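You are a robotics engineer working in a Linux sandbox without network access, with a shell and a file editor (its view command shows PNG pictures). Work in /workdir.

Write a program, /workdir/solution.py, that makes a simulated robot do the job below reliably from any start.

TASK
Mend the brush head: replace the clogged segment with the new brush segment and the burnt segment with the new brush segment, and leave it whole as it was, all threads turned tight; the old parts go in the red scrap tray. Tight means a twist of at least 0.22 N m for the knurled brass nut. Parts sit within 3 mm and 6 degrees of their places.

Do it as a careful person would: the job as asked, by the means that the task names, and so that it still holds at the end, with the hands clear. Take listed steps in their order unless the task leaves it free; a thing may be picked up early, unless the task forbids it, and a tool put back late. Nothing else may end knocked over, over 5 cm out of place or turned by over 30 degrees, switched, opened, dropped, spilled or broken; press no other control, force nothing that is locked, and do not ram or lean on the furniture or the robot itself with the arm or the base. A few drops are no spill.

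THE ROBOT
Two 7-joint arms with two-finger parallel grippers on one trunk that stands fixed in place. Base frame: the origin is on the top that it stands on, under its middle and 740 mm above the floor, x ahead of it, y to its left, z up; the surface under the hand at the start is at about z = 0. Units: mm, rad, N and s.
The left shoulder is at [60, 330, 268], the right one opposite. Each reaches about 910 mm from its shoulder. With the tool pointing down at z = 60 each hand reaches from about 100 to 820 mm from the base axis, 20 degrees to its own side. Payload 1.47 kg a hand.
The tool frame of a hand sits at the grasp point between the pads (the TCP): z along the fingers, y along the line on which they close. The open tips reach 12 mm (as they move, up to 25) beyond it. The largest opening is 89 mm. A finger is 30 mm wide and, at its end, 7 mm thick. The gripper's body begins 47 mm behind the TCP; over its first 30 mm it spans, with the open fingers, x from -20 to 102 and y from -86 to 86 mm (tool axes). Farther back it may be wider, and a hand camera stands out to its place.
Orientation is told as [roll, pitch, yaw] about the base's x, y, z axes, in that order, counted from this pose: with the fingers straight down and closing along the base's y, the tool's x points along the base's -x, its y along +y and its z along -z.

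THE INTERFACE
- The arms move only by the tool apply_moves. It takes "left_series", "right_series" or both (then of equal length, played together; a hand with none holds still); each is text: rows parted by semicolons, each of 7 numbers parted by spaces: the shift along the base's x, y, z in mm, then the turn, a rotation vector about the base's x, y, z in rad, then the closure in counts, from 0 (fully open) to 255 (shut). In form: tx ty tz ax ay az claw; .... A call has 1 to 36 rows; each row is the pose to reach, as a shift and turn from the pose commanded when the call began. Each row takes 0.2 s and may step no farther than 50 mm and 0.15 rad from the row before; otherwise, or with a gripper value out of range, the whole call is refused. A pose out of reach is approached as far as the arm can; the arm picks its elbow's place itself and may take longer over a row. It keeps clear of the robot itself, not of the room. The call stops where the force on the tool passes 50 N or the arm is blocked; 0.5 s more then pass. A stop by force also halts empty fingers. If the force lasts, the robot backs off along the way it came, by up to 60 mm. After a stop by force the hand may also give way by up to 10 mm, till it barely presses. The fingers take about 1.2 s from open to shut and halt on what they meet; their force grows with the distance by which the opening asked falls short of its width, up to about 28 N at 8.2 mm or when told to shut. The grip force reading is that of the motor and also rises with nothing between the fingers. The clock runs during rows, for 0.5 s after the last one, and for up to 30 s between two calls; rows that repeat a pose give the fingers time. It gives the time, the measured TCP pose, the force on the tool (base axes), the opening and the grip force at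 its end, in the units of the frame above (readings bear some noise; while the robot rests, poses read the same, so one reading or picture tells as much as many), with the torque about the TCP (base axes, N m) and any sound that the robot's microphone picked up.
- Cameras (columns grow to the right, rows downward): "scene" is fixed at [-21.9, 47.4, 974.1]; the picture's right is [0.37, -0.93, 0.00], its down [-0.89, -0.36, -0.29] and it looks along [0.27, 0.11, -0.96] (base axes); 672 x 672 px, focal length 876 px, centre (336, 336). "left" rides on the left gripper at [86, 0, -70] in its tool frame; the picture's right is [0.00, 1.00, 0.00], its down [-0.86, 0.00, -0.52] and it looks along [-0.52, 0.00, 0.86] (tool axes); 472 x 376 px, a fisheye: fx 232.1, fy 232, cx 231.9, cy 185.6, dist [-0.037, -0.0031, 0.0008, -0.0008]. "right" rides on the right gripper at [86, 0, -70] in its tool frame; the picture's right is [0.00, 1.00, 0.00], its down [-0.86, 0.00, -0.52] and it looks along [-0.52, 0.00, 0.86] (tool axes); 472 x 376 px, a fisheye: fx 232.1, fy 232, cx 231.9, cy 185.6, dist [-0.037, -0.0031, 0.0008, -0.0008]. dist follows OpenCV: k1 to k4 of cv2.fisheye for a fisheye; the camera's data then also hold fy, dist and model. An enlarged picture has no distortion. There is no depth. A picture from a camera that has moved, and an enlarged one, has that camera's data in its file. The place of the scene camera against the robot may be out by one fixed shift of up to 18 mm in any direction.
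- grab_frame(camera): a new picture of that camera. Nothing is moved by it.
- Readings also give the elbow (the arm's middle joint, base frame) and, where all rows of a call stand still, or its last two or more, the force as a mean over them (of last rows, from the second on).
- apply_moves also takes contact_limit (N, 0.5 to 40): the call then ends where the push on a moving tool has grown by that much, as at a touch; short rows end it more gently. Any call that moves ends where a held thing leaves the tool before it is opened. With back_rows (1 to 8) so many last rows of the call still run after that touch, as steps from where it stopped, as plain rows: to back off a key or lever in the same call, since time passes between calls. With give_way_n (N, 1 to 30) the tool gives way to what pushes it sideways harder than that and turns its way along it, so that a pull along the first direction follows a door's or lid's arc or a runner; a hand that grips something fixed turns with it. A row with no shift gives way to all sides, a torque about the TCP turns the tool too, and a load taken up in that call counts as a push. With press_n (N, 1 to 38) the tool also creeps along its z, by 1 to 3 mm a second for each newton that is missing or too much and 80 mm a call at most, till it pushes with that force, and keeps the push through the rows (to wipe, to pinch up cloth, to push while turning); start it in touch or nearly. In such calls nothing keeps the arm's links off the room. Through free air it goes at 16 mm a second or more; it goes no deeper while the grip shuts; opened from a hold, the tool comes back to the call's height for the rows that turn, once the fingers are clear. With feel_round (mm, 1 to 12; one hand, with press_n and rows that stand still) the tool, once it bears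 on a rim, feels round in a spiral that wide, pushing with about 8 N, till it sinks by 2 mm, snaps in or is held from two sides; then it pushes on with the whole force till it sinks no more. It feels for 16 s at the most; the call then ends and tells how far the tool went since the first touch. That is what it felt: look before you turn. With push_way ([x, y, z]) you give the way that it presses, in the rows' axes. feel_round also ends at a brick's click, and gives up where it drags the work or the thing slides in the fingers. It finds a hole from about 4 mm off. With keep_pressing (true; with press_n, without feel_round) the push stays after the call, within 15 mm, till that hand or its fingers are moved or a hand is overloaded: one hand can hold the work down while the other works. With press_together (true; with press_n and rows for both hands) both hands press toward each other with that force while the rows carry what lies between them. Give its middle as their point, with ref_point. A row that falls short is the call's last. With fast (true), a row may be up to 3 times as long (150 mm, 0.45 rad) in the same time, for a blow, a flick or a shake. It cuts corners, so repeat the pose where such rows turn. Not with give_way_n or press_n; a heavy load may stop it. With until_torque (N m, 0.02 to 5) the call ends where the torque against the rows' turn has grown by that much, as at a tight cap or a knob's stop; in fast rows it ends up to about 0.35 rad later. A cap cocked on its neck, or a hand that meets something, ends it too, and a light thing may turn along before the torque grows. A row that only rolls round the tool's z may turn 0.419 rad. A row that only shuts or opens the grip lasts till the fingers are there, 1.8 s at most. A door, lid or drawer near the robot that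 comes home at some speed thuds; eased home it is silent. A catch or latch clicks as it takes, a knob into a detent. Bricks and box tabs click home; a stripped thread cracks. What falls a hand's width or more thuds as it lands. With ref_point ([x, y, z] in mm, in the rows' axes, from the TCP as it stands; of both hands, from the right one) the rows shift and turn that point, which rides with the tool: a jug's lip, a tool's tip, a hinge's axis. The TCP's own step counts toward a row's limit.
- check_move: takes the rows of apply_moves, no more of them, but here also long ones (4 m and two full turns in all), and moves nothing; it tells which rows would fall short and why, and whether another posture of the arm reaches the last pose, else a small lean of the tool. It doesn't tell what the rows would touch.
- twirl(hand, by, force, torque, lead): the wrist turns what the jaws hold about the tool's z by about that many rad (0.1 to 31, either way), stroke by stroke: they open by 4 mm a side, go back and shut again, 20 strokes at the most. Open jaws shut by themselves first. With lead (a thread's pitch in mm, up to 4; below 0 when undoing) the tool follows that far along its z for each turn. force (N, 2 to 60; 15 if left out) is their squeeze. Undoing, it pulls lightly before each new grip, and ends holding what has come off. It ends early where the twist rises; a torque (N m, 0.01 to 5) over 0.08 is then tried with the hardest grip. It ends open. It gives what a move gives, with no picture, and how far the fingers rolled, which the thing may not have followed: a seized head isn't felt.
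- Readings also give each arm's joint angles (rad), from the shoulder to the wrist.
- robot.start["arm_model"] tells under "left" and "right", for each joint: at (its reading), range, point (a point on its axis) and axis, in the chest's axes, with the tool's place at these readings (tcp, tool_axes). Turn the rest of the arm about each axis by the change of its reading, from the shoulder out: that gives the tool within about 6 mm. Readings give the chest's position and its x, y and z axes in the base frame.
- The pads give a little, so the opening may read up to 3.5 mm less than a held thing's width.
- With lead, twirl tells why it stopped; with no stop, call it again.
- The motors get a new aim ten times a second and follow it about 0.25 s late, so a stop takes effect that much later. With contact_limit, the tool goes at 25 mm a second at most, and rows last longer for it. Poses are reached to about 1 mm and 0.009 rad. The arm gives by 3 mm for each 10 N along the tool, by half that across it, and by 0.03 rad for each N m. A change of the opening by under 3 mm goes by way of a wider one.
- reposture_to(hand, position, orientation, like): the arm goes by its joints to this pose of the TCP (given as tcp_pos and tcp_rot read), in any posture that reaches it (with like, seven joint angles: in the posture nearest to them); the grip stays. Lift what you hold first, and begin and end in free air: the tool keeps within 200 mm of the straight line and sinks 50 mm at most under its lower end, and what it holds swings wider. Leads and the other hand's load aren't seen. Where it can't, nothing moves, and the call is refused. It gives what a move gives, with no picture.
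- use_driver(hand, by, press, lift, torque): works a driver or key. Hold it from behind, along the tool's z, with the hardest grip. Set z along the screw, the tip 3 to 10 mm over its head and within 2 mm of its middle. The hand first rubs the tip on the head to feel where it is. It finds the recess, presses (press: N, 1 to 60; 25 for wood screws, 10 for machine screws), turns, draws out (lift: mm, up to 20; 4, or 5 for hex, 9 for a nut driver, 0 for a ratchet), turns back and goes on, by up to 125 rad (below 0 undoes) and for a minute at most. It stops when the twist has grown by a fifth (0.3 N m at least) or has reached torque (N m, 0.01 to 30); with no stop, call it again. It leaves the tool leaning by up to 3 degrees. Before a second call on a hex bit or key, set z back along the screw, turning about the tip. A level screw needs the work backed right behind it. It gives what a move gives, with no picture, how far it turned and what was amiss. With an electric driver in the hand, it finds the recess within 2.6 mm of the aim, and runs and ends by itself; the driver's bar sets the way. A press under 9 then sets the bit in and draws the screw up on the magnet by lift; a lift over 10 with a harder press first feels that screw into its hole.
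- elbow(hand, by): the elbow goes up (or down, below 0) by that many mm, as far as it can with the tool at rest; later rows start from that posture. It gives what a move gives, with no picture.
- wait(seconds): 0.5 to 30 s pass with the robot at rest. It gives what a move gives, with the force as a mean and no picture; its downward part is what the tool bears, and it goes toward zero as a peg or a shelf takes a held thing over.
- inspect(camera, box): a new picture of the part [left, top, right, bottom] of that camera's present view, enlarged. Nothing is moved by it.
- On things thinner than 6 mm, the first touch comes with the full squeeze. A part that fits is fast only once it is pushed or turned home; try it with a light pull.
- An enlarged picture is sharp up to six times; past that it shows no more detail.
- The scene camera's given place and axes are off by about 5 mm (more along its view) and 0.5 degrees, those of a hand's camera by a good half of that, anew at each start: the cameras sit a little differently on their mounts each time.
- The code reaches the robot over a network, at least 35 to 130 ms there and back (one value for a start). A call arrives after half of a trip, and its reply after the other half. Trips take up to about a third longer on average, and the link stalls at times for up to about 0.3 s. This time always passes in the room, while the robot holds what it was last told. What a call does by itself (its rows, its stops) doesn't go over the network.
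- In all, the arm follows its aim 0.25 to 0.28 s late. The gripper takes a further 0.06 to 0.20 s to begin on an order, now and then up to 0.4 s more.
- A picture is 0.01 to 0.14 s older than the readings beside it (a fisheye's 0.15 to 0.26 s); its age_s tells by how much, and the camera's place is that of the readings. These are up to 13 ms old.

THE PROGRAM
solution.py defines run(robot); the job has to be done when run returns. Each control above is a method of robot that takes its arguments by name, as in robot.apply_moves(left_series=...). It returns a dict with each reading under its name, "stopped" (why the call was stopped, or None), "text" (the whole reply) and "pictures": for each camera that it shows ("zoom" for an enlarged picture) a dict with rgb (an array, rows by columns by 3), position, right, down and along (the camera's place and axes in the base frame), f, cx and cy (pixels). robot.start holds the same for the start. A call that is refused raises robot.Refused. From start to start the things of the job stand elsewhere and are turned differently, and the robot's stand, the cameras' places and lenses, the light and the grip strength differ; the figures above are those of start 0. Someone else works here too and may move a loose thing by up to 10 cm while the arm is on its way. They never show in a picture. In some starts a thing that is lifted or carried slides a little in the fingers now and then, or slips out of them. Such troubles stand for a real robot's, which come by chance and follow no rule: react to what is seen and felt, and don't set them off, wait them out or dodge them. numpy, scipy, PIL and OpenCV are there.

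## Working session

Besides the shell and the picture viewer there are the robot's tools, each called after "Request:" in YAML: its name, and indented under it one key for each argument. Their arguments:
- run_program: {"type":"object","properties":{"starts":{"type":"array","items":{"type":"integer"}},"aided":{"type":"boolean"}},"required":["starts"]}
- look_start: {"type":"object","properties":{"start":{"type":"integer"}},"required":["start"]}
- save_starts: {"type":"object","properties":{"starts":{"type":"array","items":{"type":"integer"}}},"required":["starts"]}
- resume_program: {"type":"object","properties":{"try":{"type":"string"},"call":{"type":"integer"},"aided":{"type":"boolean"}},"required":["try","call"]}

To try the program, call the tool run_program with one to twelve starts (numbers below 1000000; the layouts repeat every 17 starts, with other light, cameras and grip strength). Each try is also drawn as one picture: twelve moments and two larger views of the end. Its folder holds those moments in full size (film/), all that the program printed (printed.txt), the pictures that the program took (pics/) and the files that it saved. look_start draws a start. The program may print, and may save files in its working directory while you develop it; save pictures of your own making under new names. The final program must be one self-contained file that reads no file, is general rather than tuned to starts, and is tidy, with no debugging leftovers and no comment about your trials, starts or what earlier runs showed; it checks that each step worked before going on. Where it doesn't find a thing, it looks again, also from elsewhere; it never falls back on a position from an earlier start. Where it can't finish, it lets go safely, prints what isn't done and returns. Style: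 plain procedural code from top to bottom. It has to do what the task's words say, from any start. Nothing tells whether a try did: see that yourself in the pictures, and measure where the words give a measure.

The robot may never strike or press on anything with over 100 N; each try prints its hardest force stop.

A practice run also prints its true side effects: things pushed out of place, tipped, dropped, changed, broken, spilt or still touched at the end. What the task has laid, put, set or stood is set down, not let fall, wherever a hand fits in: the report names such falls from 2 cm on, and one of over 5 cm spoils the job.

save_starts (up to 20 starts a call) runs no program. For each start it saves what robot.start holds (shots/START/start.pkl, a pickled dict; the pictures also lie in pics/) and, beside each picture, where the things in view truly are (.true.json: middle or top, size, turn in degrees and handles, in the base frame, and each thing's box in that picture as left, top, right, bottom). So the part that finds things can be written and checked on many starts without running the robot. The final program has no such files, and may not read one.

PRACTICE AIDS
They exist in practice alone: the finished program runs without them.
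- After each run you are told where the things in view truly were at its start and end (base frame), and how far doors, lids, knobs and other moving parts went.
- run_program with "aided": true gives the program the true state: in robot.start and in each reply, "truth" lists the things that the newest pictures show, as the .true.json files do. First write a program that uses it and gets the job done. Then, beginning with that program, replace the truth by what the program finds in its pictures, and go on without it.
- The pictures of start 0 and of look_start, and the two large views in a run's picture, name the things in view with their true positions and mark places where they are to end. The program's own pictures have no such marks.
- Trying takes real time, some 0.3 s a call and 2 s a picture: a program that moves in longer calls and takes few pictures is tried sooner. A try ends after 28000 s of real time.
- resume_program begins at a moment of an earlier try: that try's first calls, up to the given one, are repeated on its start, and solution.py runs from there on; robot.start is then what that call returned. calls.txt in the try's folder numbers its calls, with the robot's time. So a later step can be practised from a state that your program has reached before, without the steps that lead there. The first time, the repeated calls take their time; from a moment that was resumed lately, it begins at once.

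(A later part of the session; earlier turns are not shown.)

```bash
cd /workdir; cat dev/plan.py; sed -n 1,330p dev/job.py
```

```text
# ---------------------------------------------------------------- room to work in
MAP_HALF, MAP_STEP = 560.0, 4.0
# Points of the hand, and how far each has to stay from the other arm's axis.
HAND_OUTLINE = np.array([[0, 86, 47], [0, -86, 47], [-102, 0, 47], [0, 0, 47], [0, 0, 270]])
ARM_MARGINS = np.array([52, 52, 52, 123, 123])
WRIST = ring(50, 150, 250, 350)[::6]


def cells(points):
    return (points[..., :2] - state["map_centre"] + MAP_HALF) / MAP_STEP


def map_bench(pictures):
    """Note for each place how far it is from the edge of the bare mat; the things of the job count as mat."""
    state["map_centre"] = state["head"][:2].copy()
    mat = np.max([sample(picture["maps"]["mat"], plan_view(picture, state["head"], 0, MAP_HALF, MAP_STEP)[1])
                  for picture in pictures], axis=0)
    shapes = [placed(ring(125, 0), state["head"]), placed(brick(-108, 108, -88, 88, 0), state["tray"])]
    shapes += [placed(ring(140, 0), at(shoulder, 0)) for shoulder in SHOULDER.values()]
    shapes += [placed(ring(48, 0), part["pose"]) for part in state["parts"] if part["place"] == "bench"]
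    for shape in shapes:
        cv2.fillConvexPoly(mat, cv2.convexHull(np.round(cells(shape)).astype(np.int32)), 1.0)
    bare = cv2.morphologyEx(cv2.medianBlur(mat, 3), cv2.MORPH_CLOSE, np.ones((5, 5))) > 0.4
    state["margin"] = MAP_STEP * (distance_transform_edt(bare) - distance_transform_edt(~bare))


def on_mat(points):
    """How far inside the bare mat these places lie; less than 0 off it."""
    x, y = np.clip(np.round(cells(points)).astype(int), 0, len(state["margin"]) - 1).T
    return state["margin"][y, x]


def prism(solid, pose, is_round):
    """An upright prism round the solid: its middle and yaw, its radius or half length and width, and its top."""
    corners = placed(solid, np.r_[0, 0, 0, pose[3:5], 0])
    low, high = corners.min(axis=0), corners.max(axis=0)
    middle = placed((low + high) / 2, at(pose, 0, pose[5]))
    return at(middle, 0, pose[5]), (high - low)[:1 if is_round else 2] / 2, pose[2] + high[2]


def obstacles(ignore=None):
    """What stands on the bench, as prisms."""
    walls = [brick(-85, 85, y, y + 8, TRAY_TOP) for y in (-65, 57)] + [brick(x, x + 8, -65, 65, TRAY_TOP) for x in (-85, 77)]
    return ([prism(solid, state["head"], True) for solid in (PLATTER, STUD)]
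            + [prism(solid, state["tray"], False) for solid in walls]
            + [prism(solid, part["pose"], part["round"] and upright(part)) for part in state["parts"]
               if part is not ignore and part["place"] != "hand" for solid, _ in part["pieces"]])


def room(points, things):
    """Each point's distance from the nearest thing. What is not mat counts as a steep hill, as the leaflet is one."""
    distance = 0.8 * (on_mat(points) + points[:, 2] / 1.4)
    for middle, size, top in things:
        offset = points[:, :2] - middle[:2]
        if len(size) == 1:
            side = np.linalg.norm(offset, axis=1) - size[0]
        else:
            side = np.max(np.abs(offset @ np.c_[unit(middle[5]), unit(middle[5] + np.pi / 2)]) - size, axis=1)
        distance = np.minimum(distance, np.maximum(side, points[:, 2] - top))
    return distance


def clearance(pose, opening, things):
    """The hand's distance from the nearest thing; a slanted wrist also has to stay over the bare mat."""
    free = room(placed(hand_points(opening), pose), things).min()
    return min(free, on_mat(placed(WRIST, pose)).min()) if abs(pose[4]) > 0.5 else free


def in_reach(pose, hand=None):
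    """Whether the arm is neither stretched out at this pose nor folded up, with the wrist at its shoulder."""
    return NEAR_REACH < span(pose, hand) < FAR_REACH and span(placed(WRIST, pose).mean(axis=0), hand) > NEAR_REACH - 15


def low_approaches(pose, opening, things, part):
    """Beside the other arm the wrist only fits low down, so the hand comes to a part aslant from farther out."""
    other, low, routes = OTHER[state["hand"]], at_height(pose, pose[2] + 60), []
    if part and part["place"] != "hand" and span(pose, other) < 230:
        points = np.r_[placed(hand_points(opening), pose), placed(corners_of(part), part["pose"])] - pose[:3]
        for turn in (0, -0.6, 0.6, -1.2, 1.2):
            stage = np.r_[pose[:2] + 110 * unit(bearing(pose, other) + turn), TRAVEL_HEIGHT, pose[3:]]
            if all(room(points + between[:3], things).min() > 4 for between in np.linspace(stage, low, 12)):
                routes.append([stage, low])
    return routes[:2]


def go_over(pose, low_routes=()):
    """Go to the spot over the pose, straight or by way of the head, if the arm can go on to the pose from there."""
    hover = at_height(pose, max(pose[2], TRAVEL_HEIGHT))
    middle = [np.r_[state["head"][:2], max(aim()[2], hover[2]), end[3:]] for end in (aim(), hover)]
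    for route in (*low_routes, [hover], [*middle, hover]):
        if reachable([*route, pose]):
            for waypoint in route:
                move(waypoint)
            state["way_out"] = [] if route[-1] is hover else route
            return True
    return False


def go_to_best(options, opening, part=None):
    """Of the options (cost, pose, what for), go over the cheapest that has room and is in reach; returns it."""
    things, ranked = obstacles(part), []
    for cost, pose, purpose in options:
        free, turn = clearance(pose, opening, things), abs(wrist(pose))
        if free > -3 and in_reach(pose):
            cost += 6 * np.exp(-free / 2.5) + 1.5 * (turn > WRIST_RANGE) + 0.05 * (turn + abs(wrist(pose) - wrist(aim())))
            beside_arm = [span(point, OTHER[state["hand"]]) for point in placed(HAND_OUTLINE, pose)]
            ranked.append((cost + 0.6 * max(0, *(ARM_MARGINS - beside_arm)), pose, purpose))
    rise()
    for _ in range(min(len(ranked), 24)):
        _, pose, purpose = min(ranked, key=lambda option: option[0])
        if go_over(pose, low_approaches(pose, opening, things, part)):
            return pose, purpose
        # What is much like a pose out of reach is tried later.
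        ranked = [(cost + 1.5 * (gap(other, pose) < 40 and np.abs(wrap(other[3:] - pose[3:])).max() < 0.1), other, what)
                  for cost, other, what in ranked if other is not pose]
    return None, None


def go_over_head(pose):
    rise()
    if go_over(pose):
        return
    if not state["held"]:
        take_turn(state["hand"])
    if state["held"] or not go_over(pose):
        raise OutOfReach("the hand cannot reach its place on the head")


def go_to_view(xy, z, turn=0.0):
    """Bring the camera to where it looks down on xy: low down past the head, high up from the side `turn` asks for."""
    options, berth = [], 118 + 1.6 * np.clip(115 - gap(xy, state["head"]), 0, 35)
    for back, yaw in product((0, 70, 140), aim()[5] + np.arange(8) * np.pi / 4):
        pose, cost = at(xy[:2] - back * unit(yaw), z, yaw), abs(wrap(yaw - aim()[5] - turn))
        if z < 200:
            sight = xy[:2] - (back + 86) * unit(yaw) * BRISTLE_TOP / (z + 70)
            options.append((cost + back / 100 + 0.1 * max(0, berth - gap(sight, state["head"])), pose, None))
        elif gap(pose, state["aim"][OTHER[state["hand"]]]) > 250:
            options.append((cost + abs(back - 70) / 100, pose, None))
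    return go_to_best(options, FULL_OPENING)[0] is not None


def free_spots(part, hands):
    """Bare places on the mat for the part, in easy reach of these hands, near the head; as (cost, place)."""
    ticks = np.arange(-400, 401, 8.0)
    grid = np.dstack(np.meshgrid(ticks, ticks)).reshape(-1, 2) + state["head"][:2]
    free = room(np.c_[grid, np.zeros(len(grid))], [*obstacles(part), (state["tray"], [85, 65], TRAY_TOP)])
    score = 1000 - np.linalg.norm(grid - state["head"][:2], axis=1)
    score -= 6 * np.maximum(0, part["radius"] + 48 - free) + 1000 * (free < part["radius"] + 14)
    for hand, shoulder in SHOULDER.items():
        reach = np.linalg.norm(grid - shoulder, axis=1)
        score -= 3 * (np.maximum(0, 280 - reach) + (hand in hands) * np.maximum(0, reach - 600))
    spots = []
    while score.max() > 0 and len(spots) < (8 if np.allclose(part["rest"], np.eye(4)) else 14):
        spots.append((-score.max() / 100, grid[score.argmax()]))
        score[np.linalg.norm(grid - spots[-1][1], axis=1) < 50] = 0
    return spots


# ---------------------------------------------------------------- picking up and setting down
SLANT, PLAY, SHIFTS = 0.95, 13, (0, -6, 6, -11, 11)


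def plain_grip(part):
    """The hand's frame in the part's frame when it holds it from straight above."""
    return frame(at((0, 0), part["hold"]))


def held_plainly(part):
    """Whether the hand that works on the head holds the round part by its middle, from straight above."""
    return state["hand"] == state["main"] and part["grip"][2, 2] > 0.99 and np.hypot(*part["grip"][:2, 3]) < 5


def in_order(part):
    return upright(part) and part["place"] != "astray"


def grips(part):
    """Ways to hold a part, as (cost, grip); a segment is best held with the camera on its toe's side."""
    if part["place"] == "astray":
        return [(up / 8, frame(at((0, 0), 0.56 * part["top"] + 25 + up, yaw)))
                for yaw in YAWS[::2] for up in ((0,) if part["round"] else (0, 8, 16, 24))]
    if upright(part) and part["round"]:
        return [(2.5 * bool(shift) + 0.1 * abs(shift), frame(at(shift * unit(yaw), part["hold"], yaw)))
                for yaw in YAWS[::3] for shift in SHIFTS]
    if upright(part):
        ways = product(np.arange(4) * np.pi / 2, (0, -0.12, -0.25, 0.15, 0.3), (0, -8, 8, -15, 15), (0, 7, 14))
        return [(2.0 * any((side, lean, shift)) + 4 * abs(lean) + 0.06 * abs(shift) + 0.007 * higher ** 2,
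                 frame(at(shift * unit(side), part["hold"] - 12 + higher, side, lean)) @ frame(at((0, 0), 12)))
                for side, lean, shift, higher in ways]
    # A fallen part is taken from straight above, or aslant from its top's side to be set down a quarter turn nearer upright.
    top, middle = turn_of(part["pose"][3:])[:, 2], middle_of(part, part["pose"])
    if top[2] < -0.7:
        yaws, z, back = part["pose"][5] + YAWS[::3 if part["round"] else 12], middle[2] + 22, 13
    else:
        yaws, z, back = np.arctan2(top[1], top[0]) + YAWS[::24], max(29.0, middle[2] + 12), 16
    options = [(5.0 + 0.2 * abs(shift), at(middle[:2] + shift * unit(yaw), z, yaw)) for yaw in yaws for shift in SHIFTS]
    options += [(0.0, at(middle[:2] + back * unit(yaw), z, yaw, SLANT)) for yaw in yaws
                if not part["worn"] and (part["name"] == "washer" or top[:2] @ unit(yaw) > -0.5)]
    return [(cost, np.linalg.inv(frame(part["pose"])) @ frame(pose)) for cost, pose in options]


def holding_at(part, pose, grip=None):
    """Where the hand is when the part in it is at the pose."""
    return pose_of(frame(pose) @ (part["grip"] if grip is None else grip))


def resting(part, xy, z, yaw):
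    """The held part's pose when it is set down on a level surface."""
    return pose_of(frame(at(xy, z, yaw)) @ part["rest"])


def close_on(part, grip):
    """Shut the fingers; True if the part is between them. Notes which way up it will be set down."""
    jaws(0)
    part["scores"] = 0.0
    if abs(reading("opening") - part["width"]) > (4 if in_order(part) else 22):
        jaws(max(reading("opening"), part["width"]) + PLAY)
        return False
    rest = np.eye(4)
    if not upright(part):
        rest = frame(at((0, 0), 0, 0, SLANT - np.pi / 2 if aim()[4] > SLANT / 2 else 0.0)) @ np.linalg.inv(grip)
        corners = placed(corners_of(part), pose_of(rest))
        rest[:3, 3] -= [*corners[:, :2].mean(axis=0), corners[:, 2].min()]
    part.update(grip=grip, rest=rest, place="hand", pinch=float(reading("opening")), spoilt=[])
    state["held"] = part
    return True


def let_go(part, place, pose):
    state["held"] = None
    part.update(place=place, pose=at(pose, pose[2]) if part["round"] else pose.copy(), known=True)
    part["fallen"] = not np.allclose(part["rest"], np.eye(4))
    jaws(part["pinch"] + PLAY)
    rise()


def look_closely(part, xy, reach):
    return go_to_view(xy, 170) and locate(part, close_up(np.r_[xy[:2], 25], 100 + reach / 4), xy, reach)


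def search(part):
    """Look for a loose part round its last place: close by first, then from higher up and from other sides."""
    rise()
    jaws(FULL_OPENING)
    if look_closely(part, part["pose"], 120):
        return True
    for z, turn in ((260, np.pi), (380, np.pi / 2), (380, np.pi)):
        if go_to_view(part["pose"], z, turn):
            places = [middle_of(part, pose) for _, pose, _ in sightings(part, photo(), part["pose"], 1.3 * z)]
            if any(look_closely(part, xy, 50) for xy in places[:3]):
                return True
    angles = outward(part["pose"]) + np.arange(6) * np.pi / 3
    return any(look_closely(part, state["head"][:2] + 80 * unit(angle), 55) for angle in angles)


def go_to_grip(part):
    """Go over the part and open the jaws as far as there is room; returns the grip, or None if there is none."""
    least = part["width"] + (7 if in_order(part) or part["round"] else 30 if part["place"] == "astray" else 18)
    options = []
    for cost, grip in grips(part):
        cost += sum(1.5 * (abs(grip[:3, 1] @ bad[:3, 1]) > 0.9) + 1.5 * np.allclose(grip, bad) for bad in part["spoilt"])
        options.append((cost, holding_at(part, part["pose"], grip), grip))
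    pose, grip = go_to_best(options, least, part)
    if pose is not None:
        jaws(least + np.clip(2 * clearance(pose, least, obstacles(part)), 0, 6 if in_order(part) else 12))
    return grip


def take(part, grip):
    """Go straight down round the part and shut the fingers; True if it is between them."""
    goal = holding_at(part, part["pose"], grip)
    touched = feel(goal[2] + 0.5, 5.0, 8)
    if measured()[2] > goal[2] + (3 if touched else 6):
        return False
    settle(goal, 0.6)
    return close_on(part, grip)


def pick_from_bench(part, hand):
    """Take a loose part, with this hand if it can, else with the other; it is seen anew just before the grip."""
    hands, places = [hand, OTHER[hand], hand], []
    for _ in range(10):
        use(hands[0])
        part["known"] = part["known"] or search(part)
        if part["known"] and len(part["spoilt"]) > 1 and under_rim(part) > -10:
            break
        grip = go_to_grip(part) if part["known"] else None
        if grip is None:
            hands.pop(0)
            if not hands:
                break
            part["known"] = part["known"] and not part["fallen"]
            continue
        move_z(90)
        planned = holding_at(part, part["pose"], grip)
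        part["known"] = locate(part, close_up(middle_of(part, part["pose"]), 85), part["pose"], 70)
        # What was found at the same place twice is there, even if it does not show from over the grip.
        part["known"] = part["known"] or any(gap(part["pose"], place) < 6 for place in places)
        places.append(part["pose"])
        goal = holding_at(part, part["pose"], grip)
        if part["known"] and gap(goal, planned) < 10 and np.abs(wrap(goal[3:] - planned[3:])).max() < 0.3:
            move(at_height(goal, 90))
            if take(part, grip):
                if under_rim(part) > -2:
                    slide(aim()[:2] + (under_rim(part) + 5) * unit(outward(part["pose"])))
                return
            part["spoilt"].append(grip)
            part["known"] = False
    raise HemmedIn(f"the {part['name']} could not be found and picked up")


def pinches(part, direction, opening):
    """Ways to slide the fingers in round a part from about that direction, as (cost, where to start, how far to go).

    To get under the platter they lean as far as leaves their tips below the part's top, or lie nearly level."""
    middle, top = middle_of(part, part["pose"]), placed(corners_of(part), part["pose"])[:, 2].max()
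    but_platter = obstacles(part)[1:]
    but_head = [thing for thing in but_platter if gap(thing[0], state["head"]) > 80]
    styles = [(1.5, 25.3, 0.0, 1.15, turn) for turn in (0, -0.25, 0.25, -0.5, 0.5, -0.75, 0.75)]
    if gap(middle, state["head"]) + top > 87:
        lean = min((top - 4.5) / 30, 0.4) * (gap(middle, state["head"]) < 100)
        styles += [(0.0, 26 + 8.5 * lean, side, lean * np.cos(side), turn) for side in (0, np.pi) for turn in (0, -0.15, 0.15)]
    options = []
    for (cost, z, side, pitch, turn), back in product(styles, range(22, 70, 8)):
        way = direction + turn
        start, end = (at(middle[:2] + along * unit(way), z, way + side, pitch) for along in (back, 6))
        things = but_platter if 0 <= pitch < 1 else but_head
        if all(clearance(pose, opening, things) > 2 for pose in np.linspace(start, end, 5)):
            options.append((cost + 2 * abs(turn) - back / 50, start, end))
    return options


def pull_clear(part):
    """Draw a part out from under the platter or away from a wall; False if neither hand can get there."""
    middle = middle_of(part, part["pose"])
    free = room(ring(45, 0) + [*middle[:2], 0], obstacles(part))
    direction = outward(middle) if under_rim(part) > -22 else free.argmax() * 2 * np.pi / len(free)
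    across = placed(corners_of(part), part["pose"])[:, :2] @ unit(direction + np.pi / 2)
    opening = min(np.ptp(across) + 16, FULL_OPENING)
    for hand in (state["main"], OTHER[state["main"]]):
        use(hand)
        start, end = go_to_best(pinches(part, direction, opening), opening, part)
        if start is not None:
            jaws(opening)
            move_z(90)
            if not feel(start[2], 5.0, 8):
                settle(start, 0.6)
                slide(end)
                jaws(0)
                slide(start)
                jaws(opening)
            rise()
            part.update(known=False, fallen=True, scores=0.0)
            return True
    return False


def pick_from_head(part):
    for _ in range(3):
        grip = go_to_grip(part)
        if grip is None:
            raise OutOfReach(f"the hand cannot get at the {part['name']}")
        move_z(BRISTLE_TOP + 30)
        if take(part, grip):
            return
        part["spoilt"].append(grip)
    raise Dropped(f"the {part['name']} could not be gripped in its seat")


def comes_free():
    """Pull lightly at what is in the jaws."""
    z = aim()[2]
    if feel(z + 5, 6.0) or measured()[2] < z + 2.7:
        move_z(z)
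        return False
    return True


def pick_astray(part):
    """Take a part that lies anyhow on the head; the fingers go down round its middle as far as they get."""
    spoilt, disc = part["spoilt"], state["clamp"][-1]
    on_disc = disc["place"] == "head" and gap(part["pose"], disc["pose"]) < 58 and part["pose"][2] < 76
    grip = None if is_small(part) and (on_disc or len(spoilt) > 1) else go_to_grip(part)
    if grip is None:
        raise HemmedIn(f"the hand cannot get at the {part['name']}")
    if feel(middle_of(part, part["pose"])[2] + 13, 4.0, 36):
        play([aim() + [0, 0, 1.5, 0, 0, 0]])
    if not close_on(part, np.linalg.inv(frame(part["pose"])) @ frame(measured())) or not comes_free():
        part["spoilt"] = [*spoilt, grip]
        raise Dropped(f"the {part['name']} did not come off the head")


def lower(part, pose, place):
    """Set the held part down gently at the pose; False if it meets something on the way."""
    goal = holding_at(part, pose)
    move_z(goal[2] + 68)
    feel(goal[2] - 25, 4.0, 41)
    if measured()[2] > goal[2] + 16:
        rise()
        return False
    let_go(part, place, pose)
    return True


def lay_aside(part, next_hand):
    """Set the held part on a free spot, turned so that next_hand can take it with the plain grip."""
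    spots, things = free_spots(part, (state["hand"], next_hand)), obstacles(part)
    _, next_grip = min(grips({**part, "pose": pose_of(part["rest"])}), key=lambda option: option[0])
    any_side = part["round"] and abs(part["rest"][2, 2]) > 0.9
    for _ in range(3):
        options = []
        for cost, xy in spots:
            poses = [resting(part, xy, 0, yaw) for yaw in YAWS[::4]]
            awkward = [max(0, abs(wrist(again, next_hand)) - 1.8) + max(0, 6 - clearance(again, 50, things))
                       + 2 * (not in_reach(again, next_hand)) for again in (holding_at(part, pose, next_grip) for pose in poses)]
            options += [(cost + 3 * (min(awkward) if any_side else own), holding_at(part, pose), pose)
                        for pose, own in zip(poses, awkward)]
        _, pose = go_to_best(options, part["width"] + PLAY, part)
        if pose is None:
            break
        if lower(part, pose, "bench"):
            return True
        spots = [(cost, xy) for cost, xy in spots if gap(xy, pose) > 90]
    raise Trouble(f"no free spot was found for the {part['name']}")


def follow_tray():
    """Look at the tray again and note where it and what lies in it are now; True if it has stayed put."""
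    before = state["tray"]
    pose = find_tray(photo(), before, 220)
    for turn in (0.0, np.pi):
        if pose is None and go_to_view(before, 380, turn):
            pose = find_tray(photo(), before, 300)
    if pose is None:
        raise Trouble("the scrap tray was not found again")
    pose[5] = before[5] + wrap(2 * (pose[5] - before[5])) / 2
    state["tray"] = pose
    for part in state["parts"]:
        if part["place"] == "tray":
            part["pose"] = pose_of(frame(pose) @ np.linalg.inv(frame(before)) @ frame(part["pose"]))
    return gap(pose, before) < 12 and abs(pose[5] - before[5]) < 0.15


def over_red(picture, pose):
    """Whether the picture shows the tray rather than the mat round this place."""
    pixels = project(picture, placed(ring(32, TRAY_FLOOR), at(pose, 0)))[None]
    red, mat = (sample(picture["maps"][colour], pixels).mean() for colour in ("red", "mat"))
    return red > 0.25 and mat < 0.1


def scrap(part):
    """Set the held part in the tray; if this hand cannot reach there, lay it aside for the other."""
    for _ in range(4):
        options = []
        for x, y, yaw in [(x, y, k * np.pi / 2) for x in (-36, 36) for y in (-12, 0, 12) for k in range(4)]:
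            local = frame(resting(part, (x, y) + 6 * unit(yaw), TRAY_FLOOR, yaw))
            pose = pose_of(frame(state["tray"]) @ local)
            crowded = sum(max(0, 58 - gap(pose, other["pose"])) for other in state["parts"] if other["place"] == "tray")
            options.append((abs(y) / 20 + crowded, holding_at(part, pose), local))
        _, local = go_to_best(options, part["width"] + PLAY, part)
        if local is None:
            return lay_aside(part, OTHER[state["hand"]])
        if follow_tray() and aim()[2] < 300:
            pose = pose_of(frame(state["tray"]) @ local)
            move(at_height(holding_at(part, pose), TRAVEL_HEIGHT))
            if lower(part, pose, "tray"):
                picture = photo()
                if not locate(part, picture, pose, 40) or not over_red(picture, part["pose"]):
                    part.update(place="bench", known=False)
                return True
    raise Trouble(f"the {part['name']} could not be set in the tray")


# ---------------------------------------------------------------- work on the head
def seat_segment(part):
    """Set the held segment in its pocket; False if it had to be laid aside for a new grip."""
    pocket = part["seat"]
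    if state["hand"] == state["main"] and np.allclose(part["grip"][:2], np.eye(4)[:2]):
        # It first stands with its toe on the platter: that tells how high it sits in the fingers, a picture the rest.
        rest = at(pocket[:2] - 8 * unit(pocket[5]), PLATTER_TOP, pocket[5])
        go_over_head(holding_at(part, rest))
        for _ in range(3):
            move(holding_at(part, rest) + [0, 0, 18, 0, 0, 0])
            feel(holding_at(part, rest)[2] - 5, 3.0)
            touch = measured()
            picture = close_up(rest[:3] - [*20 * unit(pocket[5]), 0], 40)
            foot, _, agree = fit_edges([picture], [(FOOT, "darkness", "dark")], rest, [0, 1], (8, 4, 2, 1))
            if agree < 0.15 or touch[2] > holding_at(part, rest)[2] + 14:
```

```bash
cd /workdir; sed -n 330,765p dev/job.py
```

```text
            if agree < 0.15 or touch[2] > holding_at(part, rest)[2] + 14:
                break
            goal = at(touch[:2] + pocket[:2] - foot[:2], touch[2] + 3, pocket[5])
            move_z(goal[2])
            move(goal)
            settle(goal, 0.4)
            feel(touch[2] - 10, 8.0)
            if measured()[2] > touch[2] - 4.5:
                feel_round()
                feel(touch[2] - 10, 8.0)
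            if measured()[2] < touch[2] - 4.5:
                let_go(part, "head", pocket)
                return True
            move_z(touch[2] + 18)
    lay_aside(part, state["main"])
    return False


def centre_over_stud(part, z, angle):
    """Hold the round part over the stud, by where a picture shows it in the fingers; returns the hand's pose for z."""
    pose = at(state["head"], z, with_wrist(state["head"], 0, angle)[5] - pose_of(part["grip"])[5])
    go_over_head(holding_at(part, pose))
    height = BRISTLE_TOP + 12 + part["hold"]
    move_z(height)
    if part["name"] != "washer":
        guess = pose_of(frame(measured()) @ np.linalg.inv(part["grip"]))
        picture = close_up(guess, part["radius"] + 22)
        seen, _, agree = fit_edges([picture], [part["outline"]], guess, [0, 1, 2], (7, 4, 2, 1))
        if agree > 0.3:
            part["grip"] = np.linalg.inv(frame(seen)) @ frame(measured())
    goal = holding_at(part, pose)
    move(at_height(goal, height))
    settle(at_height(goal, height), 0.4)
    return goal


def put_on_stud(part):
    """Slide the disc or the washer down the stud; False if it had to be laid aside for a new grip."""
    if held_plainly(part):
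        goal = centre_over_stud(part, part["home"], 0.0)
        for _ in range(4):
            feel(goal[2] - 4, 5.0)
            if gap(measured(), goal) > 5:
                break
            if measured()[2] < goal[2] + (9 if part["name"] == "washer" else 3.5):
                let_go(part, "head", part["seat"])
                if not sits(part):
                    raise Dropped(f"the {part['name']} does not lie in its place")
                return True
            feel_round()
    lay_aside(part, state["main"])
    return False


def roll(angle, step, **options):
    """Turn the hand about the stud, rising or sinking with the thread; positive undoes."""
    start, count = aim(), int(abs(angle) / step) + 1
    change = np.array([0, 0, THREAD_PITCH / (2 * np.pi), 0, 0, 1]) * angle
    return play([start + change * (k + 1) / count for k in range(count)], **options)


def regrip_nut(nut, angle):
    """Open, wind the wrist to the angle and grip the nut on the stud again."""
    state["held"] = None
    jaws(nut["width"] + PLAY)
    goal = with_wrist(state["head"], nut["pose"][2] + nut["hold"], angle)
    play(path(aim(), goal, np.arange(1, 15) / 14))
    settle(goal, 1.0)
    if not close_on(nut, plain_grip(nut)):
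        raise Trouble("the nut is not between the fingers")
    nut["place"] = "head"


def turn_nut(nut, angle, step, limit):
    """One stroke; returns why it stopped early, or None."""
    before = wrist(aim())
    stop = roll(angle, step, until_torque=limit)
    nut["pose"][2] += (wrist(aim()) - before) * THREAD_PITCH / (2 * np.pi)
    return stop


def undo_nut(nut):
    go_over_head(with_wrist(state["head"], nut["pose"][2] + nut["hold"], -WRIST_RANGE))
    jaws(nut["width"] + PLAY)
    move_z(BRISTLE_TOP + 30)
    if feel(nut["pose"][2] + nut["hold"], 6.0):
        raise Trouble("the fingers met something on their way down to the nut")
    for _ in range(14):
        regrip_nut(nut, -WRIST_RANGE)
        turn_nut(nut, 2 * WRIST_RANGE, 0.38, 0.45)
        if nut["pose"][2] > STUD_TOP - 2 and comes_free():
            nut.update(place="hand", grip=plain_grip(nut))
            return
        nut["pose"][2] = min(nut["pose"][2], STUD_TOP + 1)
    raise Trouble("the nut does not come off")


def start_nut(nut):
    """Turn the held nut onto the thread's first turn; False if it had to be laid aside for a new grip."""
    if held_plainly(nut):
        for again in range(3):
            goal = centre_over_stud(nut, STUD_TOP, WRIST_RANGE)
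            feel(goal[2] - 10, 4.0)
            if again or measured()[2] > goal[2] + 3:
                feel_round()
                feel(aim()[2] - 7, 4.0)
            move_z(aim()[2] - 1)
            nut["pose"] = at(state["head"], STUD_TOP)
            turn_nut(nut, -2 * WRIST_RANGE, 0.25, 0.2)
            if not comes_free():
                state["held"], nut["place"] = None, "head"
                return True
    lay_aside(nut, state["main"])
    return False


def twist():
    """Turn on in small steps; the twist that the nut then takes, from the higher half of the readings."""
    readings = []
    for _ in range(8):
        play([aim() - [0, 0, 0, 0, 0, 0.06]])
        readings.append(reading("wrist_torque")[2])
    return np.mean(sorted(readings)[4:])


def tighten_nut(nut):
    """Run the nut down until it bears, then turn on until the fingers slide round it; returns the twist."""
    twists = []
    for _ in range(20):
        regrip_nut(nut, WRIST_RANGE if not twists else 1.0)
        if twists:
            roll(-1.3, 0.07, until_torque=0.6)
        elif not turn_nut(nut, -2 * WRIST_RANGE, 0.3, 0.15):
            nut["pose"][2] = max(nut["pose"][2], nut["home"])
            continue
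        twists = [*twists, twist()]
        if twists[-1] < 0.4 * TIGHT_TWIST:
            twists = []
        elif len(twists) > 2 and max(twists[1:]) > TIGHT_TWIST:
            let_go(nut, "head", nut["seat"])
            return max(twists)
    raise Trouble("the nut does not turn tight")


def look_at_head(angle, z=175):
    use(state["main"])
    go_over_head(with_wrist(state["head"], z, angle))
    jaws(FULL_OPENING)
    return close_up(np.r_[state["head"][:2], 60], 125)


def measure_pockets():
    """With the disc off, the pockets' rims show exactly how the head is turned."""
    model = [(placed(POCKET, at(POCKET_RADIUS * unit(a), 0, a)), "darkness", "dark") for a in np.arange(6) * np.pi / 3]
    for angle in (0.0, 1.5, -1.5):
        pose, _, agree = fit_edges([look_at_head(angle)], model, state["head"], [0, 1, 5], (4, 2, 1.5, 1))
        if agree > 0.2 and gap(pose, state["head"]) < 2:
            state["head"][5] = pose[5]
            for part in state["parts"]:
                if not part["round"] and part["seat"] is not None:
                    part["seat"] = pocket_pose(round((part["seat"][5] - pose[5]) * 3 / np.pi))
                    part["pose"] = part["seat"].copy() if part["place"] == "head" else part["pose"]
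            return
    raise Trouble("the pockets' rims could not be made out")


def check_segments():
    yaws, orange = state["head"][5] + np.arange(6) * np.pi / 3, np.zeros(6)
    for angle in (0.0, 1.5, -1.5):
        orange = np.maximum(orange, bristle_tops(look_at_head(angle), "orange", yaws))
        if orange.min() > 0.4:
            return
    raise Trouble("not every pocket holds a good segment")


def sits(part):
    """Whether a picture shows the round part on the stud, at its height."""
    for angle in (wrist(aim()), 0.8, -0.8):
        seen, _, agree = fit_edges([look_at_head(angle)], [part["outline"]], part["seat"], [2], (4, 2, 1))
        if agree > 0.3 and abs(seen[2] - part["home"]) < 2.5:
            return True
    return False


# ---------------------------------------------------------------- the job
def look_on_head(part):
    """If a part that has got away lies on the head, note where."""
    middle = find_on_head(part, [look_at_head(angle, 185) for angle in (2.1, 0.0, -2.1)])
    if middle is not None:
        pose = at(middle, middle[2] - 0.56 * part["top"])
        if part["seat"] is not None and gap(pose, part["seat"]) < 7 and pose[2] < part["home"] + 13:
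            part.update(place="head", pose=at_height(part["seat"], STUD_TOP - 1 if is_nut(part) else part["home"]))
        else:
            part.update(place="astray", pose=pose)


def go_after(part):
    """Let the fingers go from a part that has got away; it counts as lying on the bench unless seen on the head."""
    state["held"] = None
    part.update(place="bench", known=False, fallen=True, pose=at(measured(), 0), scores=0.0)
    pause(1.0)
    jaws(max(reading("opening"), part["width"] + PLAY))
    # A worn segment looks much like a shadow on the platter, so for it the bench is searched first.
    part["known"] = part["worn"] and search(part)
    if not part["known"] and gap(part["pose"], state["head"]) < 190:
        look_on_head(part)


def clear_way(part):
    """Lay aside the clamp or a neighbour that hides a part or keeps the fingers from it; False if there is none."""
    disc, place = state["clamp"][-1], "head" if part["place"] == "astray" else "bench"
    near = [other for other in state["parts"] if other is not part and other["place"] == place
            and gap(other["pose"], part["pose"]) < other["radius"] + part["radius"] + 25]
    part["spoilt"] = []
    if place == "bench" and part["known"] and part is not disc:
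        if (under_rim(part) > -22 or not near) and pull_clear(part):
            return True
        near = near or [other for other in state["parts"] if not other["round"] and other["place"] in ("head", "bench")
                        and other is not part and gap(other["pose"], part["pose"]) < 120]
    neighbour = min(near, key=lambda other: gap(other["pose"], part["pose"]), default=None)
    if is_small(part) and disc["place"] == "head" and not part["known"]:
        take_off_clamp()
        part["pose"] = disc["pose"].copy()
    elif neighbour and (part["known"] or place == "head" and is_small(part)):
        if neighbour["place"] == "head" and disc["place"] == "head":
            take_off_clamp()
        deliver(neighbour, put_by)
    else:
        return False
    if not part["known"]:
        part["place"] = "bench"
        look_on_head(part)
    return True


def recover(part, trouble):
    """Make good what went wrong with the part, so that it can be picked up anew."""
    if isinstance(trouble, Dropped):
        print(f"Looking again, as {trouble}.")
        go_after(part)
    elif isinstance(trouble, HemmedIn):
        print(f"Making room, as {trouble}.")
        if not clear_way(part):
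            raise Trouble(str(trouble))
    else:
        print(f"Taking up a new posture, as {trouble}.")
        if part["place"] == "hand":
            put_by(part)
        state["held"] = None
        jaws(max(reading("opening"), part["width"] + PLAY))
        take_turn(state["hand"])


def deliver(part, put, hand=None):
    """Pick the part up wherever it is and call put(part), until that tells of success."""
    trouble = None
    for _ in range(16):
        try:
            if trouble:
                recover(part, trouble)
                trouble = None
            if part["place"] in ("head", "astray"):
                use(state["main"])
            if part["place"] == "astray":
                pick_astray(part)
                put_by(part)
                part.update(known=False, fallen=True)
            if part["place"] == "head":
                (undo_nut if is_nut(part) else pick_from_head)(part)
            elif part["place"] == "bench":
                pick_from_bench(part, hand or state["main"])
            if put(part):
                return
        except (Dropped, HemmedIn, OutOfReach, state["robot"].Refused) as error:
            trouble = error
            if isinstance(error, HemmedIn) and part["round"]:
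                put = put_by
    raise Trouble(f"the {part['name']} did not get to its place")


def put_by(part):
    return lay_aside(part, state["main"])


def take_off_clamp():
    for part in state["clamp"]:
        if part["place"] == "head":
            deliver(part, put_by)
    measure_pockets()


def put_together():
    """Segments, disc, washer and nut go on in that order; what has to come off again meanwhile goes on anew."""
    order = [part for part in state["parts"] if not part["round"] and part["seat"] is not None] + state["clamp"][::-1]
    for _ in range(16):
        part = next(part for part in order if part["place"] != "head")
        if part is state["clamp"][-1]:
            check_segments()
        deliver(part, start_nut if is_nut(part) else put_on_stud if part["round"] else seat_segment)
        if all(part["place"] == "head" for part in order):
            return
    raise Trouble("disc, washer and nut did not all get back on the stud")


def throw_out(part, hand=None):
    """Get a worn segment off the head and, if that can be done now, into the tray."""
    try:
        deliver(part, scrap, hand)
    except Trouble as trouble:
        if part["place"] != "bench":
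            raise
        print(f"Going on, although {trouble}.")


def find_bench():
    """Find the head roughly, and choose the hand that has all of it in easy reach."""
    place = find_head([prepared(picture, None if name == "scene" else name)
                       for name, picture in state["robot"].start["pictures"].items()])
    for joint in (2.4, 1.2, -1.2):
        if place is None:
            for hand in SHOULDER:
                state["hand"] = hand
                climb(400)
                swing(bearing(measured()), 240, 540, MIRROR[hand] * joint)
            place = find_head([photo(camera) for camera in ("scene", "left", "right")])
    if place is None:
        raise Trouble("the brush head was not found")
    state["head"] = at(place, 0)
    state["main"] = min(SHOULDER, key=lambda hand: abs(span(place, hand) - 420) + 500 * (span(place, hand) < 275))


def survey():
    """Measure the head, and with it how the camera sits on the hand; find the tray, the spares and free room.

    Returns what the pockets hold, and the spare segments."""
    take_turn(state["main"])
    wide = [photo()]
    move(with_wrist(aim(), 420, np.pi / 2))
    wide.append(photo())
    place = find_head(wide)
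    if place is None:
        raise Trouble("the brush head is not seen from above")
    state["head"] = at(place, 0)
    model = [(PLATTER, "brightness", "grey"), (DISC + [0, 0, 54], "blueness", "blue"), (NUT + [0, 0, 80], "redness", "brass")]
    state["head"], _, _ = fit_edges(wide, model[:1], state["head"], [0, 1], (16, 8, 4))
    state["tray"] = None
    close = [look_at_head(angle, 165) for angle in (2.1, 0.0, -2.1)]
    state["head"], state["mount"][state["main"]], agree = fit_edges(close, model, state["head"], [0, 1], (10, 6, 3, 1.5, 1), np.zeros(6))
    if agree < 0.3:
        raise Trouble("the head's outline could not be made out")
    names = name_segments(wide)
    spares, sample_spare = [], {**KINDS["good segment"], "name": "good segment", "fallen": False}
    for side in (0.0, 0.45, -0.45, None):
        for picture in wide:
            if state["tray"] is None:
                state["tray"] = find_tray(picture, state["head"], 480)
            for _, pose, _ in sightings(sample_spare, picture, state["head"], 480):
                if all(gap(pose, spare["pose"]) > 30 for spare in spares):
                    spares.append(new_part("good segment", pose, "bench"))
        if state["tray"] is not None and len(spares) >= 2:
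            map_bench(wide)
            return names, spares
        if side is not None:
            climb(420)
            for angle in (-np.pi / 2, np.pi / 2):
                move(with_wrist(SHOULDER[state["hand"]] + 330 * unit(bearing(state["head"]) + side), 500, angle))
                wide.append(photo())
    raise Trouble("the scrap tray was not found" if state["tray"] is None else "two spare segments were not found")


def mend(to_do):
    find_bench()
    names, spares = survey()
    segments = [new_part(name, pocket_pose(index), "head") for index, name in enumerate(names)]
    state["clamp"] = [new_part(name, at(state["head"], KINDS[name]["home"]), "head")
                      for name in ("brass nut", "washer", "clamp disc")]
    take_off_clamp()
    to_do.pop(0)

    worn = [segments[names.index(name)] for name in ("clogged segment", "burnt segment")]
    for part in worn:
        throw_out(part)
        spare = min((other for other in spares if other["place"] == "bench"), key=lambda other: gap(other["pose"], part["seat"]))
        spare["seat"], part["seat"] = part["seat"], None
        deliver(spare, seat_segment)
        to_do.pop(0)

    put_together()
    print(f"The nut is tight, with a twist of {tighten_nut(state['clamp'][0]):.2f} N m.")
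    if not sits(state["clamp"][0]):
        raise Trouble("the nut does not sit at its height")
    to_do.pop(0)

    for part in worn * 2:
        if part["place"] != "tray":
            throw_out(part, min(SHOULDER, key=lambda hand: abs(span(state["tray"], hand) - 430)))
    if any(part["place"] != "tray" for part in worn):
        raise Trouble("an old segment is not in the tray")
    to_do.pop(0)


def attempt(step, *arguments):
    try:
        step(*arguments)
    except (Trouble, state["robot"].Refused) as trouble:
        print(f"While standing back: {trouble}.")


def stand_back():
    """Set down whatever is still in the hand, and lift the hand clear."""
    part = state["held"]
    if part and part["place"] == "hand":
        attempt(lay_aside, part, state["hand"])
        if state["held"]:
            attempt(feel, part["hold"] - 5)
    state["held"] = None
    attempt(jaws, np.clip(reading("opening") + 12, 50, FULL_OPENING))
    attempt(climb, 300)


def run(robot):
    state.update(robot=robot, reply=robot.start, held=None, parts=[], aim={}, way_out=[],
                 map_centre=np.zeros(2), margin=np.full((1, 1), MAP_HALF),
                 gains={camera: white_balance(picture["rgb"]) for camera, picture in robot.start["pictures"].items()},
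                 claw={hand: 0 for hand in SHOULDER}, mount={hand: np.zeros(6) for hand in SHOULDER})
    for hand in SHOULDER:
        state["hand"] = hand
        set_aim(measured())
    to_do = ["take off nut, washer and clamp disc", "replace the clogged segment", "replace the burnt segment",
             "put disc, washer and nut back and turn the nut tight", "put the old segments in the scrap tray"]
    try:
        mend(to_do)
    except (Trouble, robot.Refused) as trouble:
        print(f"Stopped: {trouble}. Not done: {'; '.join(to_do)}.")
    finally:
        stand_back()
```

```bash
cd /workdir; cat dev/debug.py dev/drops.py dev/lg.sh dev/sum.sh dev/sub.py; ls runs | tail -15; W=230 dev/lg.sh 056_start7005 285 330 | head -90
```

```text
# ================================================================ DEBUG (development only)
import pickle, traceback, time as _time
_log = open('log.txt', 'w'); _D = {'depth': 0, 'n': 0, 'truth': None}
def R1(x, n=1): return np.round(np.array(x, float), n).tolist()
def fmt(v):
    if isinstance(v, dict): return v.get('name') or ('pic' if 'rgb' in v else 'dict')
    if isinstance(v, np.ndarray) and v.size == 6: return '[%.1f %.1f %.1f | %.2f %.2f %.2f]' % tuple(v)
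    if isinstance(v, np.ndarray) and v.size < 6: return str(R1(v))
    if isinstance(v, np.ndarray): return 'arr'
    if isinstance(v, (float, np.floating)): return '%.2f' % v
    if isinstance(v, (list, tuple)): return '(' + ', '.join(fmt(x) for x in v) + ')' if len(v) < 7 else 'list%d' % len(v)
    if callable(v): return getattr(v, '__name__', 'fn')
    return str(v)
def log(*a):
    _log.write('%5.0f %s%s\n' % (state['reply']['time'], ' ' * _D['depth'], ' '.join(fmt(x) for x in a))); _log.flush()
def _wrap(name, enter=True, extra=None):
    f = globals()[name]
    def g(*a, **k):
        if enter: log('>', name, *a); _D['depth'] += 1
        try: r = f(*a, **k)
        except Exception as e:
            if enter: _D['depth'] -= 1
            log('!', name, type(e).__name__, str(e)[:200]); raise
        if enter: _D['depth'] -= 1
        if not enter: log(name, *(extra(a, r) if extra else [*a, '->', r]))
        elif r is not None or extra: log('<', name, r, *(extra(a, r) if extra else []))
        return r
    g.__name__ = name; globals()[name] = g
def _truth(name, near):
    key = {'brass nut': 'nut', 'washer': 'washer', 'clamp disc': 'disc', 'tray': 'tray'}.get(name, 'segment')
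    T = [t for t in (_D['truth'] or []) if key in t['name'] and 'centre' in t]
    if not T: return ''
    t = min(T, key=lambda t: gap(t['centre'], near)); c = np.array(t['centre'][:2]); yaw = np.radians(t.get('yaw', 0))
    if key == 'segment': c = c + 6 * unit(yaw)
    return 'TRUE-err %s z%.1f dyaw %.1f' % (R1(near[:2] - c), t['centre'][2], np.degrees(wrap(near[5] - yaw)))
for _n in ('take_turn', 'survey', 'search', 'pick_from_bench', 'pick_from_head', 'lay_aside', 'scrap', 'seat_segment', 'put_on_stud', 'undo_nut',
           'start_nut', 'tighten_nut', 'lower', 'measure_pockets', 'check_segments', 'sits', 'look_on_head', 'clear_way', 'follow_tray', 'stand_back', 'centre_over_stud', 'go_after', 'pick_astray'): _wrap(_n)
_wrap('feel', False, lambda a, r: [*a, '->', r, 'z', measured()[2], 'F', reading('ft_force'), 'op', float(reading('opening'))])
_wrap('feel_round', False, lambda a, r: [measured()])
_wrap('close_on', False, lambda a, r: [a[0], r, 'op', float(reading('opening')), measured(), 'wrist', wrist(measured())])
_wrap('let_go', False, lambda a, r: [*a])
_wrap('locate', False, lambda a, r: [a[0], r, a[0]['pose'], _truth(a[0]['name'], a[0]['pose'])])
_wrap('sightings', False, lambda a, r: ['match', [(s[0], s[1]) for s in r]])
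_wrap('find_tray', False, lambda a, r: [r, _truth('tray', r) if r is not None else ''])
_wrap('fit_edges', False, lambda a, r: [a[1][0][1], a[2], '->', r[0], 'agree', r[2], '' if r[1] is None else R1(r[1], 3)])
_wrap('go_to_best', False, lambda a, r: [len(a[0]), '->', r[0], '' if r[0] is None else 'wrist %.1f span %.0f' % (wrist(r[0]), span(r[0]))])
_wrap('turn_nut', False, lambda a, r: [a[1], '->', str(r)[:80], 'z', a[0]['pose'][2], 'tq', float(reading('wrist_torque')[2]), 'F', reading('ft_force'), 'wrist', wrist(aim())])
_wrap('twist', False, lambda a, r: [r, 'wrist', wrist(aim()), _nut_yaw()])
def _nut_yaw():
    if 'truth' not in state['robot'].start: return ''
    r = state['robot'].r.inspect(camera=state['hand'], box=[212, 210, 252, 250])
    return [t['yaw'] for t in r['truth'] if 'nut' in t['name']]
_wrap('name_segments', False, lambda a, r: [r, state['head']])
_wrap('find_on_head', False, lambda a, r: [a[0], r, _truth(a[0]['name'], np.r_[r, 0, 0, 0]) if r is not None else [(t['name'], t['centre']) for t in _D['truth'] or [] if a[0]['name'].split()[-1] in t['name']]])
_wrap('find_head', False, lambda a, r: [r])
class _Proxy:
    def __init__(s, r): s.r = r; s.start = r.start; s.Refused = r.Refused
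    def __getattr__(s, name):
        def call(**k):
            try: r = getattr(s.r, name)(**k)
            except s.r.Refused as e:
                log('REFUSED', name, str(e)[:300]); raise
            if name in ('grab_frame', 'inspect'):
                _D['n'] += 1; _D['truth'] = r.get('truth'); h = k['camera'] if k['camera'] != 'scene' else state['hand']
                tag = next((f.name for f in traceback.extract_stack()[::-1] if f.name not in ('call', 'photo', 'close_up', 'g', '<listcomp>', 'look_at_head')), '')
                log('pic', _D['n'], tag); q = state['reply']
                pickle.dump(dict(pic=list(r['pictures'].values())[0], hand=h, pose=np.r_[q[h + '_tcp_pos'], q[h + '_tcp_rot']], op=q[h + '_opening'], truth=r.get('truth'),
                                 mount=state['mount'], head=state.get('head'), tray=state.get('tray'), parts=state['parts'], state={k: v for k, v in state.items() if k not in ('robot', 'reply')}), open('s%03d_%s.pkl' % (_D['n'], tag), 'wb'))
            elif name == 'check_move':
                if 'fall short' in r['text']: log('check_move:', __import__('re').sub(r'(, \d+)+(, \d+)', r'..\2', r['text'])[:130].replace('\n', '|'))
            else:
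                t = r['text']; head = t[:t.find('time:')] if 'time:' in t else t[:200]
                if r['stopped'] and not ('changed by as much' in r['stopped'] or 'torque grew' in r['stopped']) or 'feel_round' in k or 'sound' in t.lower() or 'out of reach' in t or 'heard' in t:
                    log('REPLY', name, {a: b for a, b in k.items() if 'series' not in a}.__repr__(), 'stopped=', r['stopped'], '|', ' / '.join(l for l in t.split('\n') if not l.startswith(('left', 'right', 'chest', 'time', 'stopped in')))[:420])
            return r
        return call
def restore(path, **more):
    import glob
    d = pickle.load(open(glob.glob('/workdir/runs/' + path + '*')[0], 'rb')); aims = state['aim']
    if 'state' in d: state.update(d['state'])
    else: state.update(head=d['head'], tray=d['tray'], mount=d['mount'], parts=d['parts'], hand=d['hand'], main=d['hand'], map_centre=d['head'][:2], margin=np.full((281, 281), 200.0))
    state['aim'] = aims; state.update(more)
    rb = state['robot']; rb.start = {**rb.start, 'pictures': {h: rb.r.grab_frame(camera=h)['pictures'][h] for h in SHOULDER}}
    state['gains'] = {'scene': np.ones(3), **{h: white_balance(p['rgb']) for h, p in rb.start['pictures'].items()}}
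    for q in state['parts']: q.update(KINDS[q['name']]); q['scores'] = 0.0
    state['claw'] = {h: int(round(255 * (1 - state['reply'][h + '_opening'] / 89))) for h in SHOULDER}
    if state['held']: state['claw'][state['hand']] = 255
    return {p['name'] + str(sum(q['name'] == p['name'] for q in state['parts'][:i]) or ''): p for i, p in enumerate(state['parts'])}
_run = run
def run(robot):
    try: _run(_Proxy(robot))
    except Exception:
        _log.write(traceback.format_exc()); _log.flush(); raise
    print('sim time %.0f' % state['reply']['time'])
_wrap('pull_clear')
_wrap('slide', False, lambda a, r: [*a, '->', measured(), 'r', gap(measured(), state['head']), 'F', reading('ft_force'), 'op', float(reading('opening'))])
# ---- dev only: lets go of parts at random moments of their way, to exercise the recovery
import os, re
_m = re.search(r'start(\d+)', os.getcwd()); _S = int(_m[1]) if _m else 0
_rng = np.random.default_rng(_S); _C = {'at': None, 'n': {}}
_ODDS = {} if _S < 5000 else {'washer': (1, 0.5, 1, 0.5)} if _S < 6000 else {'brass nut': (0.6, 1.0)} if 7000 <= _S < 8000 else {'washer': (0,), 'brass nut': (0.35, 0.35), 'clamp disc': (0.25, 0.25), 'good segment': (0.25, 0.25), 'clogged segment': (0.25,), 'burnt segment': (0.25,)}
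_close_on, _play = close_on, play
def close_on(part, grip):
    r = _close_on(part, grip); _C['at'] = None; _C['fresh'] = r
    return r
def play(poses, **options):
    part = state['held']
    if part and part['place'] == 'hand' and 'press_n' not in options and 'until_torque' not in options:
        if _C.get('fresh'):
            _C['fresh'] = False; k = _C['n'][part['name']] = _C['n'].get(part['name'], -1) + 1; odds = _ODDS.get(part['name'], ())
            if k < len(odds) and _rng.random() < odds[k]: _C['at'] = int(_rng.uniform(4, 16) if _rng.random() < 0.4 else _rng.uniform(14, 48))
        if _C['at'] is not None:
            if _C['at'] >= len(poses): _C['at'] -= len(poses)
            else:
                k, _C['at'] = _C['at'], None
                if _play(poses[:k + 1], **options): return 'stopped'
                log('FORCED DROP', part, aim(), 'r', gap(aim(), state['head'])); state['held'] = None; jaws(part['pinch'] + 5)
                raise Dropped('dev drop')
    return _play(poses, **options)
#!/bin/sh
# lg.sh run [from time] [to time]
awk -v a=${2:-0} -v b=${3:-99999} '$1>=a && $1<=b' /workdir/runs/$1/log.txt | grep -vE " pic |< lower|< lay_aside|match|> lower" | sed 's/| 0.00 0.00/|/g; s/| -0.00 0.00/|/g; s/| 0.00 -0.00/|/g; s/| -0.00 -0.00/|/g' | cut -c1-${W:-200}
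#!/bin/sh
# sum.sh batch: the unusual lines of each run's log
for r in /workdir/runs/$1_start*; do echo "== $(basename $r)"; grep -E "FORCED|^ *[0-9]+ ! |find_on_head|close_on.*False|locate.*False|> pick_astray|feel .* 5.00 8 -> True|feel_round \[|go_to_best.*None|Error|< (seat_segment|put_on_stud|start_nut) False|1.57 0.00.*TRUE|force on the tool passed|> pull_clear|leant|blocked" $r/log.txt | sed 's/| -\?0.00 -\?0.00/|/g' | cut -c1-${W:-130} | head -${N:-14}; done
def sub(f,a,b,n=1):
    s=open('/workdir/dev/'+f).read(); assert s.count(a)==n,(f,a,s.count(a))
    open('/workdir/dev/'+f,'w').write(s.replace(a,b))
def between(f,a,b,new):
    s=open('/workdir/dev/'+f).read(); i=s.index(a); j=s.index(b,i+1) if b else len(s)
    open('/workdir/dev/'+f,'w').write(s[:i]+new+s[j:])
051_start6025
052_start6021
053_start6013
054_start6017
055_start6020
056_start7001
056_start7002
056_start7003
056_start7004
056_start7005
056_start7006
056_start7007
056_start7008
056_start7009
056_start7010
  285   go_to_best 49 -> [322.2 222.6 29.3 | 0.00 -0.38 5.60] wrist 2.8 span 283
  294   feel 29.26 5.00 8 -> False z 29.10 F [-0.1, -0.5, 0.3] op 50.10
  298   slide [359.4 192.2 29.3 | 0.00 -0.38 5.60] -> [359.1 192.9 29.6 | 0.00 -0.38 -0.69] r 97.34 F [-1.3, 0.8, 0.1] op 50.10
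  304   slide [322.2 222.6 29.3 | 0.00 -0.38 5.60] -> [322.5 222.3 29.2 | 0.00 -0.38 -0.69] r 144.28 F [1.3, 0.2, -0.6] op 33.60
  305   REPLY apply_moves {} stopped= None | 
  306   REPLY apply_moves {} stopped= None | 
  308  ! pull_clear OutOfReach the left hand cannot reach where it has to go
  308 ! clear_way OutOfReach the left hand cannot reach where it has to go
  308 > take_turn left
  309  REPLY apply_moves {} stopped= None | 
  310  REPLY apply_moves {} stopped= None | 
  311 ! take_turn OutOfReach the left hand cannot reach where it has to go
  311 > take_turn left
  312  REPLY apply_moves {} stopped= None | 
  313  REPLY apply_moves {} stopped= None | 
  314 ! take_turn OutOfReach the left hand cannot reach where it has to go
  314 > take_turn left
  315  REPLY apply_moves {} stopped= None | 
  316  REPLY apply_moves {} stopped= None | 
  317 ! take_turn OutOfReach the left hand cannot reach where it has to go
  317 > take_turn left
  318  REPLY apply_moves {} stopped= None | 
  319  REPLY apply_moves {} stopped= None | 
  320 ! take_turn OutOfReach the left hand cannot reach where it has to go
  320 > take_turn left
  321  REPLY apply_moves {} stopped= None | 
  322  REPLY apply_moves {} stopped= None | 
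  323 ! take_turn OutOfReach the left hand cannot reach where it has to go
  323 > take_turn left
  324  REPLY apply_moves {} stopped= None | 
  324  REPLY apply_moves {} stopped= None | 
  326 ! take_turn OutOfReach the left hand cannot reach where it has to go
  326 > take_turn left
  326  REPLY apply_moves {} stopped= None | 
  327  REPLY apply_moves {} stopped= None | 
  328 ! take_turn OutOfReach the left hand cannot reach where it has to go
  328 > take_turn left
  329  REPLY apply_moves {} stopped= None | 
  330  REPLY apply_moves {} stopped= None | 
```

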